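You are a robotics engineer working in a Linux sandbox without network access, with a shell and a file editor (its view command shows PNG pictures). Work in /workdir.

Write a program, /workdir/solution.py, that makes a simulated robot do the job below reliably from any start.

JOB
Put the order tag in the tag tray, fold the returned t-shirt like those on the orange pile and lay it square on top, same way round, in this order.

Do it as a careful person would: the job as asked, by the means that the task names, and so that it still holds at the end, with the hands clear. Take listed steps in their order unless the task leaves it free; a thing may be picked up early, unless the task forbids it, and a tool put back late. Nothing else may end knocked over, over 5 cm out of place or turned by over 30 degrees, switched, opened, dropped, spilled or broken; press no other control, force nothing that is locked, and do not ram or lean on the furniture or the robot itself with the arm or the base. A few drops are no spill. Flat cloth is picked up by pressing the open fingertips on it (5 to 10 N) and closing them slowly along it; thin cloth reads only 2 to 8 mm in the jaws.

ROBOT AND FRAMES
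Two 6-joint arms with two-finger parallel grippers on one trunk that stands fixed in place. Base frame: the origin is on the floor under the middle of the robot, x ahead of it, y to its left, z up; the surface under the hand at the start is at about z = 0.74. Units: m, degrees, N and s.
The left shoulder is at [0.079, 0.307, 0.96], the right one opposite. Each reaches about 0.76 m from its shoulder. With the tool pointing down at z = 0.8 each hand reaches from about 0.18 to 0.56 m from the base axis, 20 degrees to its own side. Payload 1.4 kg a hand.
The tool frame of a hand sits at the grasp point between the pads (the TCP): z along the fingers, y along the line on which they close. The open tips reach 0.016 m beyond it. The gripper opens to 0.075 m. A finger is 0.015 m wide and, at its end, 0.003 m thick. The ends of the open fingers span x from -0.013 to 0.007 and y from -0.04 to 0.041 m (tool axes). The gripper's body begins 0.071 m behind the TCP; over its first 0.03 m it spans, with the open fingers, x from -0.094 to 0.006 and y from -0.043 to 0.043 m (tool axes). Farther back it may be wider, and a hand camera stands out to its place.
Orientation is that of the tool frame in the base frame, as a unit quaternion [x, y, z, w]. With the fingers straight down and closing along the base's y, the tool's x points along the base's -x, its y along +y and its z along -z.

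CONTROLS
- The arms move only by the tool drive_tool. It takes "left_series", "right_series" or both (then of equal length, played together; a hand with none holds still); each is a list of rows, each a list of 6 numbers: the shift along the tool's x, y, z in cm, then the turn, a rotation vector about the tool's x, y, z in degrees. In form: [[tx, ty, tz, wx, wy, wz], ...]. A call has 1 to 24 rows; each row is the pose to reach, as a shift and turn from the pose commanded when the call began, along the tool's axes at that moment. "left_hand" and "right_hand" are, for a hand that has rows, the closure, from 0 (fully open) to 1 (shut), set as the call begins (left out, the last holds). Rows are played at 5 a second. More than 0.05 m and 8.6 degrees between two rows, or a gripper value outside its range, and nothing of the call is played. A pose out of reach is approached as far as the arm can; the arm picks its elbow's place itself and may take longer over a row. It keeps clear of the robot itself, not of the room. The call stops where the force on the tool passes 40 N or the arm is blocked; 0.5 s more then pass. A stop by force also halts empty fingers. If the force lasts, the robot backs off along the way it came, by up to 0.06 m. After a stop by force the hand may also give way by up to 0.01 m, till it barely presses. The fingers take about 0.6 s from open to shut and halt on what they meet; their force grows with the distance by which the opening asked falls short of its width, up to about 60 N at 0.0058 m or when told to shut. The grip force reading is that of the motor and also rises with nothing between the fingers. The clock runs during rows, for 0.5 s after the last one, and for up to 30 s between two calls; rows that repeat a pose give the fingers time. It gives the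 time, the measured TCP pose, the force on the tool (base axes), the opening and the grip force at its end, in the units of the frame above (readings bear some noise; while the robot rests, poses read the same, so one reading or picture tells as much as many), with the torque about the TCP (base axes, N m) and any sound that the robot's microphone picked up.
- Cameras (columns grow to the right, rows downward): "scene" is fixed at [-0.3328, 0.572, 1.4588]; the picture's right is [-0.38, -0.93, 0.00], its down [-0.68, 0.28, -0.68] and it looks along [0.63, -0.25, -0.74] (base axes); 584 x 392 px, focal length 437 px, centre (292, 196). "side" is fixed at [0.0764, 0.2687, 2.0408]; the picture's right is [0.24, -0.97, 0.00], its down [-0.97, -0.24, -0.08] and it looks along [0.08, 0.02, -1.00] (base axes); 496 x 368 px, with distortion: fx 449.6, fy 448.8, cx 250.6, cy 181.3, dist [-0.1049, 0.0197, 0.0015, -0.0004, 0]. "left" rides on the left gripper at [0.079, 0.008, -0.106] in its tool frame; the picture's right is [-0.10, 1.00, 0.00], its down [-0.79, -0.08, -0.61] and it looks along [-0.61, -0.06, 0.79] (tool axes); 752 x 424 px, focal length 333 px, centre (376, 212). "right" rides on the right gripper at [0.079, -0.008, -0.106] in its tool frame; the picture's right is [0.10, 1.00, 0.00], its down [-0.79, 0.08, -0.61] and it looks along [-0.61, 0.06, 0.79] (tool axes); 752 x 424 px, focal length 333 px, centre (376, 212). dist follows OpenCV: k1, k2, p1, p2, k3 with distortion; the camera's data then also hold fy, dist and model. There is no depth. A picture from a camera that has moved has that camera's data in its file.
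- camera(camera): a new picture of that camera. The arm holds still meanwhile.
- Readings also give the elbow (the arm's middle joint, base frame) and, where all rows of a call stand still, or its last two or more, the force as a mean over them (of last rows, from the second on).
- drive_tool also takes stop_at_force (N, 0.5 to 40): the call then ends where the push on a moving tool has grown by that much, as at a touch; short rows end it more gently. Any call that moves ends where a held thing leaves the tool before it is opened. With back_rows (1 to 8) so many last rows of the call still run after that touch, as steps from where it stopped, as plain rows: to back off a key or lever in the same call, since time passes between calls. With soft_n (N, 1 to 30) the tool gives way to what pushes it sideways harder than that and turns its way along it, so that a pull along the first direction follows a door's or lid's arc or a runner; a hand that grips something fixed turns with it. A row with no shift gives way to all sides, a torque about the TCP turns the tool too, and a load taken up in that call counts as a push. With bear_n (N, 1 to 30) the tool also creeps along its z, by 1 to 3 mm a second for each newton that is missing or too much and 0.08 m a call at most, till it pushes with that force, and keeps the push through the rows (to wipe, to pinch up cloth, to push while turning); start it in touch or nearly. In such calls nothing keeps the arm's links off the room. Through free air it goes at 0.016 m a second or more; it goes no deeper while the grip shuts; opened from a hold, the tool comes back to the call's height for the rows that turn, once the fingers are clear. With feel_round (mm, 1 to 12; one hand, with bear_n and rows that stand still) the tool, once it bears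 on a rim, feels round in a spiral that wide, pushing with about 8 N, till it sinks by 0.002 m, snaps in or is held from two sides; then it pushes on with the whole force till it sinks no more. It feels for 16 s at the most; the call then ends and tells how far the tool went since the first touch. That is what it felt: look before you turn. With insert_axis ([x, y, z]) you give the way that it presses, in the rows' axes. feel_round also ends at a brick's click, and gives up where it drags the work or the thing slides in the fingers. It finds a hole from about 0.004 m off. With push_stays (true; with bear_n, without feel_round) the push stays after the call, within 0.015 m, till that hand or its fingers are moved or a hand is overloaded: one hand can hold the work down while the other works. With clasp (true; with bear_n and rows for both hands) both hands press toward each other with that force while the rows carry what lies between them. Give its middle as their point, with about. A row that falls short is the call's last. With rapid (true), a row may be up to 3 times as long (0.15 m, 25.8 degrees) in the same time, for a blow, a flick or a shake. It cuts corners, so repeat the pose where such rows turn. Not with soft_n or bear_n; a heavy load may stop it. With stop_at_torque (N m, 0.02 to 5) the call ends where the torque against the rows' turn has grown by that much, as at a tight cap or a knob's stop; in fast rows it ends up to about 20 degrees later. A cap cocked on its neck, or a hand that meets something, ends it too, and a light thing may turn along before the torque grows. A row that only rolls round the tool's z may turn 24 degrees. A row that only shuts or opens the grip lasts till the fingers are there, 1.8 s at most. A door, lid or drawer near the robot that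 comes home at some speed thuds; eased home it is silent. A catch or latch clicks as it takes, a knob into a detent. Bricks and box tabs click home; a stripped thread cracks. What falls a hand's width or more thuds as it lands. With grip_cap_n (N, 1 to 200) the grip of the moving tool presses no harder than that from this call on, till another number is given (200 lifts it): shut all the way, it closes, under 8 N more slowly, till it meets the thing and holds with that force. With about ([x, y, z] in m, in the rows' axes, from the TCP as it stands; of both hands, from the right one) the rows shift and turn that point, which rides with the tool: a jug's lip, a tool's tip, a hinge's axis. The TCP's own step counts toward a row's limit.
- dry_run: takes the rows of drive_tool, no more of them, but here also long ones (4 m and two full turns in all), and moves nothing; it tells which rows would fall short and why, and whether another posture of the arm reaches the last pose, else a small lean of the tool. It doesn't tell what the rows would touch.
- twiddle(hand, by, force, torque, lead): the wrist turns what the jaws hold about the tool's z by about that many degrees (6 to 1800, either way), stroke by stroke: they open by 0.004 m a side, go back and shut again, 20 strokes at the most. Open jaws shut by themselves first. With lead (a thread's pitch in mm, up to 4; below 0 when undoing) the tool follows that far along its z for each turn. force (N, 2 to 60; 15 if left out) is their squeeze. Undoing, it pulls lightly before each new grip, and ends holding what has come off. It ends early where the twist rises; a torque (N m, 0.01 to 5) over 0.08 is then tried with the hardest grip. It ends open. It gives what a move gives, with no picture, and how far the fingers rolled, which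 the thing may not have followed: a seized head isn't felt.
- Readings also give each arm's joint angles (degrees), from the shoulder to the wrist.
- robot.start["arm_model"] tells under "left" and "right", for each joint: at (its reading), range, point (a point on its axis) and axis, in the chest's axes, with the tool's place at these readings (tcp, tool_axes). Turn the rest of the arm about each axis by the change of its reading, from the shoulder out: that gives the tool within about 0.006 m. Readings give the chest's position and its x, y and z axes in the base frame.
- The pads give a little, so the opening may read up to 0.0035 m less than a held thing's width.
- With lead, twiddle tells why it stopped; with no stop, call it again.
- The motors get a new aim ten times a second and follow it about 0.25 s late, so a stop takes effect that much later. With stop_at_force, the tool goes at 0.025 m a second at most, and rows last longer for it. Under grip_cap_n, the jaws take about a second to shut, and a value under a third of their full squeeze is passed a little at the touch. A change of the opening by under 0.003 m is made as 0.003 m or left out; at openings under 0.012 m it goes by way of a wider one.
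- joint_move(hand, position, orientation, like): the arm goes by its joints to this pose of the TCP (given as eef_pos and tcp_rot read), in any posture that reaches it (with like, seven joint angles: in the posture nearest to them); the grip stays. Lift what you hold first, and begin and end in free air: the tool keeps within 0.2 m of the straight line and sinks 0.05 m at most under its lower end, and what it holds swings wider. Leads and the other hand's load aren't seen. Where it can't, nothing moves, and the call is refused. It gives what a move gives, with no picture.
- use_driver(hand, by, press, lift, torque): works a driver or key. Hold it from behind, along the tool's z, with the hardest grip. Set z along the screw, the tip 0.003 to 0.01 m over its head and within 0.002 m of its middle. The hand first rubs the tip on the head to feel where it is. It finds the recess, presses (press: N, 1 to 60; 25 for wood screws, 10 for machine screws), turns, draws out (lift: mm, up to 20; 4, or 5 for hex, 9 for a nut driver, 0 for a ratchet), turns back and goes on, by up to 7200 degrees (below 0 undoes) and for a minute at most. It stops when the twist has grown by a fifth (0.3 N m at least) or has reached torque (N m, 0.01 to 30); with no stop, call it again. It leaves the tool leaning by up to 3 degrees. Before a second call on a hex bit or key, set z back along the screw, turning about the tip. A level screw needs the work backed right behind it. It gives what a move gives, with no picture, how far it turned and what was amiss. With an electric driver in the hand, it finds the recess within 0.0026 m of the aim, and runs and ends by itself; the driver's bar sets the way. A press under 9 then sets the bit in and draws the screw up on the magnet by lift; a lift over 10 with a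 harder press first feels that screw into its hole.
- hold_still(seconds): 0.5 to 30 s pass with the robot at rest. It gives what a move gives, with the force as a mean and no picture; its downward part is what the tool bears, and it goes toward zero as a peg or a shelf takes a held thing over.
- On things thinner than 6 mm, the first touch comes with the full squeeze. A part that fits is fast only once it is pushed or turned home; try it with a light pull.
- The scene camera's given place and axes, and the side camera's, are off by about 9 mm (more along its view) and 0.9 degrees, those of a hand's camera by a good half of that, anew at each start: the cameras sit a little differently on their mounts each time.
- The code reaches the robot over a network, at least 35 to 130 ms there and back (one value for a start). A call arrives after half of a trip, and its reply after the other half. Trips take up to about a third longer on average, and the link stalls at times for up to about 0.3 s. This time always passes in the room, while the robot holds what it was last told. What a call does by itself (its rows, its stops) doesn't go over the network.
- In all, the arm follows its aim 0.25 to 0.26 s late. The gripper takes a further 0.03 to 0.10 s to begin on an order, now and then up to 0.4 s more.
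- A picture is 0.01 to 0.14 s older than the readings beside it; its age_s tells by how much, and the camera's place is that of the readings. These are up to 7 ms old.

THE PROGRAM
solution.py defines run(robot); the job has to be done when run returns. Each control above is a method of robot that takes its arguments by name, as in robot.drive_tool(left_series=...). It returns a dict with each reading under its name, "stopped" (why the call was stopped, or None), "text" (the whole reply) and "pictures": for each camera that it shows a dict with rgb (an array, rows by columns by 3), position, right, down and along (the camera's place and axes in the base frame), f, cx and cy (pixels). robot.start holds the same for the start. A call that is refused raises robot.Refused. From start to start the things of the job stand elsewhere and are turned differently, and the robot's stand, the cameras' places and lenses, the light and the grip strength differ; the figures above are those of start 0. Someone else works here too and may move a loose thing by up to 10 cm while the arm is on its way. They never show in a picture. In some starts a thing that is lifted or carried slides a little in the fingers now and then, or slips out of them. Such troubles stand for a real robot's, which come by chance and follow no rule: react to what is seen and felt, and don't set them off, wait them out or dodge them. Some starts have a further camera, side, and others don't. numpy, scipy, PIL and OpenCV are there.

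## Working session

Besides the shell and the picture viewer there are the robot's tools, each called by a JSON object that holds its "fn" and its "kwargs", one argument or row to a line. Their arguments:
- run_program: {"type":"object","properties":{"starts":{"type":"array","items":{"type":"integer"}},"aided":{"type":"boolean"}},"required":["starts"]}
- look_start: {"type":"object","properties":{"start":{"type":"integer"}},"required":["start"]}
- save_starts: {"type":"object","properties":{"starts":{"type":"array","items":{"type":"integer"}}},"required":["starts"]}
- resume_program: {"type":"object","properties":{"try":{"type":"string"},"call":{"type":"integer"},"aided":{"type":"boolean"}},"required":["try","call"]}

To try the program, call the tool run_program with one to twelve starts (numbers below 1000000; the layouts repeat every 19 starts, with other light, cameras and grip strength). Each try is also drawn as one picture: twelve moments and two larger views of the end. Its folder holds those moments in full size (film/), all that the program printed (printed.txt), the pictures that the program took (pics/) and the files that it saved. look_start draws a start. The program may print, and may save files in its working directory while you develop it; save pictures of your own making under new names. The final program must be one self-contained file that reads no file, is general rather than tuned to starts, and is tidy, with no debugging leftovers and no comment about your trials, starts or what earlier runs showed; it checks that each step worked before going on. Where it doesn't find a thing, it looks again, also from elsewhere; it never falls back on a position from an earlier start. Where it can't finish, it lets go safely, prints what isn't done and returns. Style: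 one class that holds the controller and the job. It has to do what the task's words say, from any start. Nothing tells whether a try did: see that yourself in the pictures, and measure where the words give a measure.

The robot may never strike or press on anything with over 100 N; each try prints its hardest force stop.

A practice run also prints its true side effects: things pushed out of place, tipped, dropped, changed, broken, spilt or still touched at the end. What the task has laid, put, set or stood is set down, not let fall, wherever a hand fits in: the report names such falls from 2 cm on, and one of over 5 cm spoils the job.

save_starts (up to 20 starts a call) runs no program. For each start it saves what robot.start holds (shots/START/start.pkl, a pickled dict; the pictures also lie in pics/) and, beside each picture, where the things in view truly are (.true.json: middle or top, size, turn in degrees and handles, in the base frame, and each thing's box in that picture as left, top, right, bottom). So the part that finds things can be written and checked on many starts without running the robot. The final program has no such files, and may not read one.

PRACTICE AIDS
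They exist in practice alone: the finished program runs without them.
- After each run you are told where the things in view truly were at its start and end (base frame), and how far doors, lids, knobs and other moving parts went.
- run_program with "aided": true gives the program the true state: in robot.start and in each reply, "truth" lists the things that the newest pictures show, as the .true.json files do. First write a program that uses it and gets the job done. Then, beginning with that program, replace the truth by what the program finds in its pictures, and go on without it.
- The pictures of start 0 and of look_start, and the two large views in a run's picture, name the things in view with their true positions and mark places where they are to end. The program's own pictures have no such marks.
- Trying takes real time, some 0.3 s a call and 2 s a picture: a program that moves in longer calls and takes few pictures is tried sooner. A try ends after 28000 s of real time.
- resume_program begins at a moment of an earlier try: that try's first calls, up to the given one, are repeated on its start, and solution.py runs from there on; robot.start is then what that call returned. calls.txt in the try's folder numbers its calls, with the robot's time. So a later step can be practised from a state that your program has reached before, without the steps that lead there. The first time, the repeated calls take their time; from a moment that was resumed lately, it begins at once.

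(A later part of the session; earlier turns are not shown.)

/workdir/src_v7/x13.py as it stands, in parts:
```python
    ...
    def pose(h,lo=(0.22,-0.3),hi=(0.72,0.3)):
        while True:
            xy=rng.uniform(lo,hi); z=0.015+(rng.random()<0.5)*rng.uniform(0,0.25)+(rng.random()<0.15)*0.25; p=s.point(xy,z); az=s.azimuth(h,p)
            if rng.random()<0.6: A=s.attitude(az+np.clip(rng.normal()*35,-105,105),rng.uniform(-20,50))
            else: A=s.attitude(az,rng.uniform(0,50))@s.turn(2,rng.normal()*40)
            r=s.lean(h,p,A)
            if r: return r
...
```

```bash
cd /workdir && cat > dev/tr.sh <<'EOF'
#!/bin/bash
grep "^\[" /workdir/runs/$1/trace.txt | grep -v "pinch \|shirt area\|Traceback\|FAILED line" | sed 's/t=[0-9]*\/[0-9]* //; s/array//g; s/; the commanded pose.*//; s/  */ /g; s/0\././g; s/(the readings are from after the stop)//' | cut -c1-${2:-230}
EOF
chmod +x dev/tr.sh; for n in 51 56; do echo "== $n"; dev/tr.sh 036_start$n | sed -n '/FLAT/,$p' | head -42; done
```

```text
== 51
[213] FLAT [6.74000e-01 3.00000e-03 1.78348e+02]
[268] STRIP
[276] EMPTY ['left']
[299] PACKET True [ .597 .012 -2.812 .206 .186] out .01 sun [-.021 -.025 -6.442]
[303] pile guess [ .594 -.519 -.203] seen [ .594 -.517 1.74 ] [ .595 -.529 . ] [[7.0, -6.0, 1.0], [1.0, -2.0, -1.0]]
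[303] pile to [ .344 .025 -2.812]
[321] drag right [ .534 -.494 .813] [ .361 -.243 .813] tilt [14, 0, 0, 0, 0] [6, 10, 16, 22, 17, 21, 21, 22, 18, 23, 24, 15, 23, 6]
[325] pile guess [ .494 -.376 .144] seen [ .478 -.361 3.847] [ .49 -.376 -3. ] [[56.0, -78.0, -1.0], [115.0, -133.0, 2.0]]
[350] drag right [ .478 -.361 .813] [ .34 -.18 .813] tilt [0, 0, 0, 0, 0] [1, 3, 6, 13, 20, 18, 23, 21, 20, 18, 18, 18, 20, 18, 26, 19, 27, 19, 25, 23, 26]
[362] FAILED RuntimeError('the pile is not to be seen')
[362] SETDOWN {'left': False, 'right': False}
[364] STEP fold_and_pile
[384] grasp any
[396] width .224
[396] lay .224 [.35 .1 . ] .25
[416] grasp any
[431] width .412
[431] lay .412 [.36 .04 . ] .25
[434] STOP stopped in row 19 (right hand): the force on the tool passed its limit at 49 N 
[434] SHORT left cmd [.363 .237 .762] read [.388 .218 .775] 4.931 [-.8, -3.4, 1.2]
[434] SHORT right cmd [ .358 -.173 .763] read [ .4 -.192 .791] 8.413 [-1.1, -.5, 15.2]
[434] SETDOWN {'left': True, 'right': True}
[436] STOP stopped in row 2 (right hand): the force on the tool changed by as much as was asked
[436] SHORT right cmd [ .4 -.192 .768] read [ .4 -.208 .794] 4.368 [-.4, 2.1, .8]
[451] grasp ('hem', 'sleeve', False)
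[460] EMPTY ['right']
[466] EMPTY ['right']
[472] EMPTY ['right']
[474] SETDOWN {'left': True, 'right': True}
[491] grasp ('hem', 'hem', False)
[505] width .382
[505] lay .382 [.27 .02 . ] .33
[508] STOP stopped in row 21 (right hand): the force on the tool passed its limit at 49 N 
[508] SHORT left cmd [.272 .205 .761] read [.295 .191 .769] 7.896 [.7, -1.5, .5]
[508] SHORT right cmd [ .268 -.177 .763] read [ .304 -.167 .779] 9.263 [2.5, 1.1, 15.6]
[508] SETDOWN {'left': True, 'right': True}
[510] STOP stopped in row 1 (right hand): the force on the tool changed by as much as was asked
[510] SHORT right cmd [ .304 -.167 .768] read [ .301 -.165 .78 ] .834 [1.3, .9, 6.8]
[525] grasp ('hem', 'sleeve', True)
[538] width .294
[538] lay .294 [ .27 -.02 . ] .33
[541] STOP stopped in row 21 (right hand): the force on the tool passed its limit at 54 N 
== 56
[261] FLAT [ 7.09000e-01 -4.00000e-03 1.82095e+02]
[298] EMPTY ['left']
[322] STRIP
[330] EMPTY ['left']
[354] PACKET True [.623 .005 3.909 .195 .188] out .018 sun [-.032 -.017 -6.14 ]
[358] pile guess [ .557 -.566 22.111] seen [ .554 -.563 25.518] [ .58 -.548 26. ] [[1.0, -11.0, 1.0], [8.0, -5.0, -2.0]]
[358] pile to [ .377 -.012 3.909]
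[373] drag right [ .504 -.546 .813] [ .383 -.241 .813] tilt [12, 0, 0, 0, 0] [2, 8, 12, 15, 20, 23, 22, 25, 21, 18, 6]
[377] pile guess [ .519 -.475 21.407] seen [ .511 -.468 32.955] [ .541 -.46 3. ] [[-5.0, -105.0, -1.0], [-3.0, -101.0, -6.0]]
[395] drag right [ .482 -.464 .813] [ .391 -.241 .813] tilt [0, 0, 0, 0, 0] [0, 2, 4, 11, 15, 19, 20, 22, 15, 14, 18, 19, 19, 7]
[399] pile guess [ .468 -.357 23.58 ] seen [ .449 -.361 27.732] [ .49 -.353 28. ] []
[433] drag right [ .449 -.361 .813] [ .387 -.065 .813] tilt [0, 0, 0, 0, 0] [2, 1, 1, 1, 1, 2, 1, 2, 6, 13, 18, 23, 23, 20, 21, 23, 23, 22, 24, 20, 24, 20, 23, 21, 21, 21, 22, 21, 19, 20]
[437] pile guess [ .386 -.067 7.502] seen [ .384 -.087 11.938] [ .412 -.064 13. ] []
[446] pile guess [ .383 -.01 2.504] seen [ .389 -.028 -3.481] [ .414 -.003 -2. ] []
[455] pile guess [ .385 -.041 -8.948] seen [ .386 -.06 -6.186] [ .412 -.038 -5. ] []
[464] pile guess [ .376 -.032 6.777] seen [ .377 -.025 .239] [4.02e-01 1.00e-03 2.00e+00] []
[464] SLID True [ 1.00e-03 -1.20e-02 -3.67e+00]
[474] pile guess [ .377 -.025 .239] seen [ .378 -.006 .958] [4.02e-01 1.00e-03 2.00e+00] []
[497] INSPECT False [-.089 .019 -7.374]
[497] JUDGE corners [[28, 622], [-56, 462], [122, 391], [190, 552]] neck [150, 450] own [[166, 516], [135, 467], [-14, 464], [96, 548]] z [-33, -32, -31, -34, -35] top .001
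[497] [4.02e-01 1.00e-03 2.00e+00] []
[497] STEP put_pile_back
[501] pile guess [ .378 -.006 .958] seen [ 3.500e-01 -1.000e-03 -2.063e+00] [4.02e-01 1.00e-03 2.00e+00] []
[501] pile to [ .554 -.563 25.518]
[510] pile guess [ .378 -.068 9.177] seen [ .412 -.07 24.754] [ .432 -.033 12. ] []
[519] pile guess [ .427 -.148 25.727] seen [ .435 -.155 25.876] [ .455 -.117 14. ] []
[529] pile guess [ .451 -.233 26.849] seen [ .452 -.24 22.489] [ .478 -.205 13. ] []
[538] pile guess [ .467 -.316 13.055] seen [ .466 -.325 12.367] [ .498 -.293 4. ] []
[547] pile guess [ .501 -.397 11.394] seen [ .476 -.433 59.445] [ .591 -.552 23. ] [[13.0, 193.0, -6.0]]
[556] pile guess [ .487 -.447 55.58 ] seen [ .49 -.483 102.706] [ .601 -.568 23. ] [[7.0, 187.0, 1.0]]
[565] pile guess [ .482 -.531 8.606] seen [ .511 -.571 99.582] [ .567 -.465 23. ] []
[574] pile guess [ .522 -.574 93.435] seen [ .514 -.574 99.7 ] [ .623 -.661 2. ] [[14.0, 203.0, 3.0], [5.0, 5.0, -5.0]]
[583] pile guess [ .545 -.577 86.797] seen [ .515 -.574 99.841] [ .623 -.661 2. ] [[26.0, 204.0, 3.0], [5.0, 5.0, -5.0]]
[592] pile guess [ .542 -.581 86.043] seen [ .515 -.574 99.848] [ .623 -.661 2. ] [[47.0, 201.0, 3.0], [5.0, 5.0, -5.0]]
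[601] pile guess [ .546 -.577 86.945] seen [ .515 -.574 99.896] [ .623 -.661 2. ] [[49.0, 201.0, 3.0], [5.0, 5.0, -5.0]]
[610] pile guess [ .542 -.582 86.098] seen [ .568 -.593 63.742] [ .623 -.661 2. ] [[57.0, 202.0, 3.0], [5.0, 5.0, -5.0]]
[619] pile guess [ .604 -.561 41.642] seen [ .569 -.592 63.634] [ .623 -.661 2. ] [[57.0, 202.0, 3.0], [5.0, 5.0, -5.0]]
[628] pile guess [ .56 -.61 63.634] seen [ .569 -.594 63.716] [ .623 -.661 2. ] [[57.0, 201.0, 3.0], [5.0, 5.0, -5.0]]
[637] pile guess [ .56 -.612 63.716] seen [ .568 -.594 63.719] [ .623 -.661 2. ] [[57.0, 201.0, 3.0], [5.0, 5.0, -5.0]]
[646] pile guess [ .559 -.612 63.719] seen [ .56 -.617 66.241] [ .617 -.689 23. ] [[62.0, 192.0, -3.0], [8.0, 9.0, -6.0]]
[655] pile guess [ .594 -.584 44.141] seen [ .506 -.598 101.895] [ .617 -.689 23. ] [[67.0, 195.0, -4.0]]
[664] pile guess [ .529 -.602 87.74 ] seen [ .559 -.617 66.053] [ .617 -.689 23. ] [[67.0, 195.0, -4.0], [8.0, 9.0, -6.0]]
```

```bash
cd /workdir && wc -l src/*.py && cat src/a_motion.py
```

```text
   417 src/a_motion.py
   329 src/b_seeing.py
   116 src/c_tag.py
   534 src/d_cloth.py
   127 src/e_fold.py
   295 src/f_pile.py
   119 src/g_job.py
     4 src/i_run.py
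     1 src/s14.py
     1 src/s4.py
     6 src/x1.py
    10 src/x10.py
     1 src/x11.py
     5 src/x12.py
    43 src/x13.py
    28 src/x2.py
    16 src/x3.py
    29 src/x4.py
    22 src/x5.py
    20 src/x6.py
     6 src/x7.py
    17 src/x8.py
    19 src/x9.py
   101 src/z_dev.py
  2266 total
"""Put the order tag in its tray, then spread, fold and pile the returned t-shirt."""
import functools
import itertools

import cv2
import numpy as np
from scipy.spatial.transform import Rotation

# The robot: lengths in m, angles in degrees.
HANDS = ('left', 'right')
SIDES = {'left': 1, 'right': -1}
BASE = {'left': np.array([0.06, 0.3, 0.96]), 'right': np.array([0.06, -0.3, 0.96])}
TOOL_DOWN = np.diag([-1.0, 1.0, -1.0])
UP = np.array([0.0, 0.0, 1.0])
WRIST = np.array([-0.044, 0.0, -0.1663])
JOINT_LOW = np.array([-134.0, -84.0, 38.0, -84.0, -84.0, -113.0])
JOINT_HIGH = np.array([134.0, 114.0, 170.0, 84.0, 84.0, 113.0])
FINGER_TIP = 0.015
FULL_OPENING = 0.075
# Balls (x, y, z, radius in the tool frame) round the gripper's rail, camera and wrist.
TOOL_BALLS = np.array([[-0.044, 0.0, -0.105, 0.045], [-0.044, 0.065, -0.1, 0.032], [-0.044, -0.065, -0.1, 0.032],
                       [0.083, 0.0, -0.113, 0.03], [-0.044, 0.0, -0.166, 0.05]])
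# Balls round the forearm, the wrist and the tool, each in its own frame, which the other arm has to keep out of.
ARM_BALLS = (np.array([[-0.012, 0.0, -0.012, 0.064], [0.008, 0.0, 0.047, 0.081], [0.116, 0.0, 0.06, 0.042],
                       [0.185, 0.0, 0.064, 0.043], [0.243, 0.0, 0.06, 0.052]]),
             np.array([[0.065, 0.0, -0.067, 0.04]]),
             np.array([[-0.04, 0.0, -0.15, 0.036], [-0.077, 0.053, -0.066, 0.02], [-0.077, -0.053, -0.066, 0.02],
                       [-0.04, 0.0, -0.09, 0.035], [0.084, 0.0, -0.12, 0.024], [0.0, 0.0, -0.012, 0.04]]))
# Corners of the shut fingers' end, and of the fingers where they are widest, in the tool frame.
FINGER_END = np.array([[x, y, 0.016] for x in (-0.013, 0.007) for y in (-0.003, 0.003)])
FINGER_BODY = np.array([[x, y, -0.055] for x in (-0.08, 0.007) for y in (-0.034, 0.034)])
# Boxes are (x, y, turn, length, width, bottom, top).
MOUNTING_PLATE = (0.052, 0.0, 0.0, 0.225, 0.83, 0.8, 0.912)
MAST = (-0.05, 0.0, 0.0, 0.22, 0.14, 0.0, 2.0)
ROBOT_PARTS = [MOUNTING_PLATE, MAST, *((*base[:2], 0.0, 0.13, 0.13, 0.84, 1.02) for base in BASE.values())]

# The things of the job: length, width, height.
TABLE_Z = 0.74
SIZES = {'tray': (0.15, 0.14, 0.035), 'tag': (0.062, 0.04, 0.018), 'pile': (0.212, 0.182, 0.058)}
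CORNER_RADIUS = {'tray': 0.01, 'tag': 0.002, 'pile': 0.02}
PILE_FOOT = np.array([0.229, 0.189])
PILE_GYRATION = 0.068  # how far from its middle the table's friction acts on it
PILE_SUN = (-0.052, 0.0, 0.0)  # the print on the top shirt; the collar is towards x
SUN_RAYS = 10
PILE_RIM = PILE_FOOT / 2 * np.array([(x, y) for x in (-1, -0.5, 0, 0.5, 1) for y in (-1, -0.5, 0, 0.5, 1)
                                     if 1 in (abs(x), abs(y))])

# Half the outline of the spread t-shirt: along it from the hem, and across it from its middle line.
HALF_SHIRT = np.array([[0.0, 0.157], [0.25, 0.157], [0.248, 0.2], [0.338, 0.234], [0.385, 0.125], [0.432, 0.052]])
SHIRT = np.vstack([HALF_SHIRT, [[0.423, 0.0]], HALF_SHIRT[::-1] * [1, -1]])
BODY = np.array([[0.0, 0.155], [0.36, 0.155], [0.42, 0.07], [0.42, -0.07], [0.36, -0.155], [0.0, -0.155]])
SHIRT_SUN = np.array([0.258, 0.0])
HEAP_AREA = 0.065
# Lays that a hold is from the one for folding, by what the left and right hands have and whether the back faces the robot.
LAYS_LEFT = {('hem', 'hem', True): 0.0, ('sleeve', 'sleeve', False): 0.7,
             ('sleeve', 'sleeve', True): 3.0, ('hem', 'hem', False): 3.2}
FOLD_AT = 0.096  # from the middle line to the folded sides
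COLLAR_END = np.array([[0.405, FOLD_AT], [0.432, 0.052], [0.423, 0.0], [0.432, -0.052], [0.405, -FOLD_AT]])
STRIP = np.vstack([[0.0, FOLD_AT], COLLAR_END, [0.0, -FOLD_AT]])
PACKET = (0.215, 0.186, 0.022)  # the folded t-shirt's length, width and height
HALF_FOLD_RUN = 0.4

CELL = 0.0025
PINCH_REACH = 0.63
HIGH_REACH = 0.7
HANG_HEIGHT = 0.53
ARMS_GAP = 0.02
MOST_LAYS = 16
MOST_TRIES = 5
MOST_PUSHES = 24
PUSH_FRICTION = 0.35
PUSH_COST = 0.005  # what a push has to gain to be worth it
SLIDE_PRESS = 22  # N

# What a pixel shows.
OTHER, TABLE, TRAY, CLOTH, TAG, PRINT = range(6)
COLOUR = {'tray': TRAY, 'tag': TAG, 'pile': CLOTH}


class ShirtFolder:
    """Two-armed controller and the job that it does."""

    def __init__(self, robot):
        self.robot = robot
        self.reading = robot.start
        self.command = {hand: self.read_pose(hand) for hand in HANDS}
        self.holding = dict.fromkeys(HANDS, False)
        self.fixed_cameras = [name for name in robot.start['pictures'] if name not in HANDS]
        # Per camera: its turn and shift on the mount, then the offsets of its arm's joints.
        self.errors = {name: np.zeros(12) for name in (*HANDS, *self.fixed_cameras)}
        self.places = {}
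        self.sizes = dict(SIZES)
        self.sun = np.array(PILE_SUN)  # the place of the topmost print, in the pile's frame
        self.homes = {}  # where the things stood that have been moved aside
        self.push_slack = {}  # per side of the pile, how much of a push's stroke is lost
        self.table = None
        self.fixtures = ROBOT_PARTS
        self.chance = np.random.default_rng(0)

    # ------------------------------------------------------------------ geometry

    @staticmethod
    def turn(axis, angle):
        """Rotation matrix about the x, y or z axis (0, 1 or 2)."""
        cos, sin = np.cos(np.radians(angle)), np.sin(np.radians(angle))
        i, j = (axis + 1) % 3, (axis + 2) % 3
        matrix = np.eye(3)
        matrix[i, i], matrix[i, j], matrix[j, i], matrix[j, j] = cos, -sin, sin, cos
        return matrix

    @staticmethod
    def direction(angle):
        return np.array([np.cos(np.radians(angle)), np.sin(np.radians(angle))])

    @staticmethod
    def bearing(vector):
        return np.degrees(np.arctan2(vector[1], vector[0]))

    @staticmethod
    def wrap(angle, period=360):
        return (angle + period / 2) % period - period / 2

    @staticmethod
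    def point(xy, height):
        """The point at a height above the table."""
        return np.array([xy[0], xy[1], TABLE_Z + height])

    @staticmethod
    def between(first, second, share):
        """The pose a share of the way from one pose to another."""
        turn = Rotation.from_matrix(first[1].T @ second[1]).as_rotvec()
        return first[0] + share * (second[0] - first[0]), first[1] @ Rotation.from_rotvec(share * turn).as_matrix()

    @staticmethod
    def angle_between(first, second):
        return np.degrees(np.arccos(np.clip((np.trace(first.T @ second) - 1) / 2, -1, 1)))

    def to_base(self, place, local):
        """Points of the frame at place (x, y, turn), in the base frame."""
        return np.asarray(local) @ self.turn(2, place[2])[:2, :2].T + np.asarray(place[:2])

    def to_local(self, place, points):
        return (np.asarray(points)[..., :2] - np.asarray(place[:2])) @ self.turn(2, place[2])[:2, :2]

    def place_in(self, place, local):
        """A place given in the frame at another place, in the base frame."""
        return np.r_[self.to_base(place, local[:2]), place[2] + local[2]]

    def outside(self, box, points):
        """How far points lie outside a box's footprint; negative within it."""
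        excess = np.abs(self.to_local(box, points)) - np.array(box[3:5]) / 2
        return np.linalg.norm(np.maximum(excess, 0), axis=-1) + np.minimum(excess.max(axis=-1), 0)

    def box_of(self, thing):
        length, width, height = self.sizes[thing]
        return (*self.places[thing], length, width, TABLE_Z, TABLE_Z + height)

    def obstacles(self, things=('tray', 'pile')):
        return [self.box_of(thing) for thing in things if thing in self.places]

    # ---------------------------------------------------------------- kinematics

    def attitude(self, heading, tilt=0.0):
        """Fingers down, tilted towards a heading and closing level, across it."""
        return self.turn(2, heading) @ self.turn(1, -tilt) @ TOOL_DOWN

    def azimuth(self, hand, position):
        return self.bearing(np.asarray(position[:2]) - BASE[hand][:2])

    @staticmethod
    def radius(hand, positions):
        return np.linalg.norm(np.asarray(positions)[..., :2] - BASE[hand][:2], axis=-1)

    def joints_for(self, hand, position, axes):
        """The six joint angles of a pose; beyond the arm's length, those of the stretched arm."""
        wrist = position + axes @ WRIST - BASE[hand]
        swing = self.bearing(wrist)
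        local = self.turn(2, -swing) @ axes @ TOOL_DOWN
        pitch = np.arctan2(local[0, 2], local[2, 2])
        out = np.hypot(wrist[0], wrist[1]) - 0.02 + 0.074 * np.sin(pitch)
        up = wrist[2] + 0.074 * np.cos(pitch)
        upper, fore = 0.264, np.hypot(0.245, 0.06)
        cosine = min(1.0, max(-1.0, (out ** 2 + up ** 2 - upper ** 2 - fore ** 2) / (2 * upper * fore)))
        bend = np.arccos(cosine)
        shoulder = np.arctan2(out, up) - np.arctan2(fore * np.sin(bend), upper + fore * cosine)
        elbow = bend + np.arctan2(0.06, 0.245)
        return np.array([swing, *np.degrees([shoulder, elbow, pitch + np.pi - shoulder - elbow,
                                             -np.arcsin(np.clip(local[1, 2], -1, 1)),
                                             np.arctan2(local[1, 0], local[1, 1])])])

    def chain(self, hand, joints):
        """The poses of the forearm, the wrist and the tool at these joint angles."""
        axes = self.turn(2, joints[0])
        shoulder = BASE[hand] + 0.02 * axes[:, 0]
        axes = axes @ self.turn(1, joints[1])
        forearm = shoulder + 0.264 * axes[:, 2], axes @ self.turn(1, joints[2] - 90)
        wrist = forearm[0] + forearm[1] @ [0.245, 0.0, 0.06], forearm[1] @ self.turn(1, joints[3] - 90)
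        axes = wrist[1] @ self.turn(0, joints[4]) @ self.turn(2, joints[5]) @ TOOL_DOWN
        return forearm, wrist, (wrist[0] - 0.074 * wrist[1][:, 2] - axes @ WRIST, axes)

    def offset(self, hand, pose, sign):
        """A pose as read turned into the true one (sign 1), or back (sign -1)."""
        return self.chain(hand, self.joints_for(hand, *pose) + sign * self.errors[hand][6:])[2]

    def read_pose(self, hand):
        return (np.array(self.reading[hand + '_eef_pos'], float),
                Rotation.from_quat(self.reading[hand + '_tcp_rot']).as_matrix())

    def actual(self, hand):
        return self.offset(hand, self.read_pose(hand), 1)

    def aimed(self, hand):
        return self.offset(hand, self.command[hand], 1)

    def within_joints(self, hand, position, axes):
        joints = self.joints_for(hand, position, axes) - self.errors[hand][6:]
        return (joints > JOINT_LOW).all() and (joints < JOINT_HIGH).all()

    def reaches(self, hand, position, axes, things=('tray', 'pile')):
        """Whether the arm can take a pose with its gripper's body clear of the room."""
        if not self.within_joints(hand, position, axes):
            return False
        centres, radii = position + TOOL_BALLS[:, :3] @ axes.T, TOOL_BALLS[:, 3]
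        if (centres[:, 2] - radii).min() < TABLE_Z + 0.008:
            return False
        for box in self.fixtures + self.obstacles(things):
            rise = np.maximum(0, np.maximum(centres[:, 2] - box[6], box[5] - centres[:, 2]))
            if (rise < radii + 0.005).any() and (
                    np.hypot(np.maximum(self.outside(box, centres), 0), rise) < radii + 0.005).any():
                return False
        return True

    def lean(self, hand, position, axes):
        """The pose with these axes leaned in the arm's plane as little as it needs, or None."""
        position = np.asarray(position, float)
        plane = self.turn(2, self.azimuth(hand, position))
        for angle in itertools.chain([0], *((step, -step) for step in range(2, 42, 2)), range(42, 126, 2)):
            leaned = plane @ self.turn(1, -angle) @ plane.T @ axes
            if self.reaches(hand, position, leaned):
                return position, leaned
        return None

    def stance(self, hand, position, roll=0.0, tilt=0.0):
        """The most upright pose at a position, rolled away from the arm's plane, or None."""
        axes = self.attitude(self.azimuth(hand, position), tilt) @ self.turn(2, -roll)
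        return next(filter(None, (self.lean(hand, position, self.turn(1, back) @ axes) for back in (0, 12, 24, 36))), None)

    def level_stance(self, hand, position, headings, most_tilt=38):
        """The first pose with level fingertips, at one of the headings, that also has room above."""
        for heading in headings:
            for tilt in sorted(range(-38, most_tilt + 1, 2), key=abs):
                axes = self.attitude(heading, tilt)
                if all(self.reaches(hand, position + rise * UP, axes) for rise in (-0.004, 0.04)):
                    return position, axes
        return None

    def balls(self, hand, pose):
        links = self.chain(hand, self.joints_for(hand, *pose))
        return np.vstack([np.c_[position + balls[:, :3] @ axes.T, balls[:, 3]]
                          for (position, axes), balls in zip(links, ARM_BALLS)])

    def arms_gap(self, poses):
        """The room between the two arms at these poses."""
        left, right = (self.balls(hand, poses[hand]) for hand in HANDS)
        return (np.linalg.norm(left[:, None, :3] - right[:, :3], axis=2) - left[:, None, 3] - right[:, 3]).min()

    def least_gap(self, ways):
        """The least room between the arms while they follow their waypoints; one with a single one stays there."""
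        count = max(map(len, ways.values()))
        ways = {hand: way + way[-1:] * (count - len(way)) for hand, way in ways.items()}
        return min(self.arms_gap({hand: self.between(way[leg], way[leg + 1], share) for hand, way in ways.items()})
                   for leg in range(count - 1) for share in (0.25, 0.5, 0.75, 1.0))

    # -------------------------------------------------------------------- motion

    def call(self, control, **arguments):
        reply = getattr(self.robot, control)(**arguments)
        if 'left_eef_pos' in reply:
            self.reading = reply
        return reply

    def rows_through(self, ways, speed):
        """Poses, a fifth of a second apart, that lead the hands through their waypoints together."""
        now = {hand: self.aimed(hand) for hand in ways}
        rows = {hand: [now[hand]] for hand in ways}
        stride, swing = speed / 5, 8.2 * max(1.0, speed / 0.24)

        def steps(first, second, slack):
            return int(np.ceil(max(1e-6, *(max(np.linalg.norm(second[hand][0] - first[hand][0]) / (slack * stride),
                                               self.angle_between(first[hand][1], second[hand][1]) / swing)
                                           for hand in ways))))

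        for waypoints in zip(*ways.values()):
            if any(pose is None for pose in waypoints):
                raise RuntimeError('a place is out of reach')
            goal = dict(zip(ways, waypoints))
            count = steps(now, goal, 1.0)
            for step in range(1, count + 1):
                last = {hand: rows[hand][-1] for hand in ways}
                poses = {hand: self.between(now[hand], goal[hand], step / count) for hand in ways}
                if step < count:
                    poses = {hand: self.lean(hand, *pose) or pose for hand, pose in poses.items()}
                parts = steps(last, poses, 1.001)
                for hand in ways:
                    rows[hand] += [self.between(last[hand], poses[hand], (part + 1) / parts) for part in range(parts)]
            now = goal
        return {hand: poses[1:] for hand, poses in rows.items()}

    def move(self, ways, speed=0.235, opening=None, lag=0.035, **options):
        """Lead hands through waypoints; whether they got to the end."""
        rows = self.rows_through(ways, speed)
        if speed > 0.24:
            options['rapid'] = True
        for start in range(0, len(next(iter(rows.values()))), 24):
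            arguments = dict(options)
            for hand, poses in rows.items():
                position, axes = self.command[hand]
                poses = [self.offset(hand, pose, -1) for pose in poses[start:start + 24]]
                arguments[hand + '_series'] = [
                    [*(100 * axes.T @ (spot - position)).tolist(),
                     *Rotation.from_matrix(axes.T @ turned).as_rotvec(degrees=True).tolist()] for spot, turned in poses]
                if opening is not None:
                    arguments[hand + '_hand'] = 1 - opening / FULL_OPENING
                self.command[hand] = poses[-1]
            stopped = self.call('drive_tool', **arguments)['stopped']
            if not all([self.keep_track(hand, stopped, 'bear_n' in options, lag) for hand in rows]):
                return False
        return True

    def keep_track(self, hand, stopped, bearing, lag):
        """Square the remembered command with the readings; False if the call fell short."""
        command, read = self.command[hand], self.read_pose(hand)
        if bearing and not stopped:
            way = command[1][:, 2]
            self.command[hand] = command[0] + way * (way @ (read[0] - command[0]) + 0.005), command[1]
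        elif stopped or np.linalg.norm(command[0] - read[0]) > lag or self.angle_between(command[1], read[1]) > 290 * lag:
            self.command[hand] = read
            return False
        elif not self.holding[hand] and read[0][2] > TABLE_Z + 0.05:
            self.command[hand] = self.between(command, read, 0.2)
        return True

    def set_jaws(self, hands, opening, **options):
        return self.move({hand: [self.aimed(hand)] for hand in hands}, opening=opening, **options)

    def way_over(self, hand, goal, height):
        """Waypoints to a pose: up to a height, round the shoulder and down."""
        start = self.aimed(hand)
        ends = [self.lean(hand, np.array([*pose[0][:2], max(pose[0][2], TABLE_Z + height)]), pose[1]) or pose
                for pose in (start, goal)]
        first, last = (self.joints_for(hand, *pose) for pose in ends)
        way = [ends[0]]
        for share in (0.25, 0.5, 0.75):
            position, axes = self.chain(hand, first + share * (last - first))[2]
            position[2] = max(position[2], TABLE_Z + height)
            way.append(self.lean(hand, position, axes) or (position, axes))
        return [pose for pose, before in zip(way + [ends[1], goal], [start] + way + [ends[1]])
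                if pose is goal or np.linalg.norm(pose[0] - before[0]) > 0.002
                or self.angle_between(pose[1], before[1]) > 1]

    def gap_on_way(self, hand, way, still):
        """The least room that a hand's way leaves to the other arm, which stays at a pose."""
        return self.least_gap({hand: [self.aimed(hand), *way], self.other(hand): [still]})

    def is_clear(self, hand, way):
        """Whether a hand's way leaves the other arm enough room, or no less than it has."""
        now = {hand: self.aimed(hand) for hand in HANDS}
        return self.gap_on_way(hand, way, now[self.other(hand)]) > min(0.04, max(self.arms_gap(now) - 0.003, 0.012))

    def step_apart(self):
        """Move both hands a little, never downward, so that the arms get more room."""
        now, options = {hand: self.aimed(hand) for hand in HANDS}, []
        for _ in range(60):
            ways = {hand: [pose, self.lean(hand, pose[0] + self.chance.uniform((-0.06, -0.06, 0.01), 0.06), pose[1])]
                    for hand, pose in now.items()}
            if all(way[1] and self.angle_between(way[0][1], way[1][1]) < 25 for way in ways.values()):
                goal = {hand: way[1] for hand, way in ways.items()}
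                options.append((min(self.least_gap(ways), 0.05) + 0.5 * min(self.arms_gap(goal), 0.08), goal))
        if options:
            self.move({hand: [pose] for hand, pose in max(options, key=lambda option: option[0])[1].items()}, 0.15)

    def travel(self, hand, goal, height=0.13, opening=None, speed=0.4):
        """Take an empty hand to a pose, moving the other one aside if it is in the way."""
        if goal is None:
            raise RuntimeError('a place is out of reach')
        other = self.other(hand)
        for _ in range(6):
            way = self.way_over(hand, goal, height)
            clear = self.is_clear(hand, way)
            if not clear and not self.holding[other]:
                aside = self.way_over(other, self.rest_pose(other), 0.2)
                clear = self.is_clear(other, aside) and self.move({other: aside}, speed)
            if clear and self.move({hand: way}, speed, opening):
                return
            self.step_apart()
        raise RuntimeError('an arm is held up on its way')

    def raise_hands(self, hands, rise):
        poses = {hand: self.aimed(hand) for hand in hands}
        return self.move({hand: [self.lean(hand, position + rise * UP, axes) or (position + rise * UP, axes)]
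                          for hand, (position, axes) in poses.items()})

    @staticmethod
    def other(hand):
        return HANDS[hand == 'left']

    def raised(self, hand, azimuth, radius, height, roll=0.0, tilt=0.0):
        """A pose in the air, given round the shoulder."""
        return self.stance(hand, self.point(BASE[hand][:2] + radius * self.direction(azimuth), height), roll, tilt)

    def rest_pose(self, hand):
        return self.raised(hand, 45 if hand == 'left' else -45, 0.24, 0.3)

    def rest(self, hands=HANDS):
        for hand in sorted(hands, key=lambda hand: -self.gap_on_way(
                hand, self.way_over(hand, self.rest_pose(hand), 0.2), self.aimed(self.other(hand)))):
            self.travel(hand, self.rest_pose(hand), 0.2)
```

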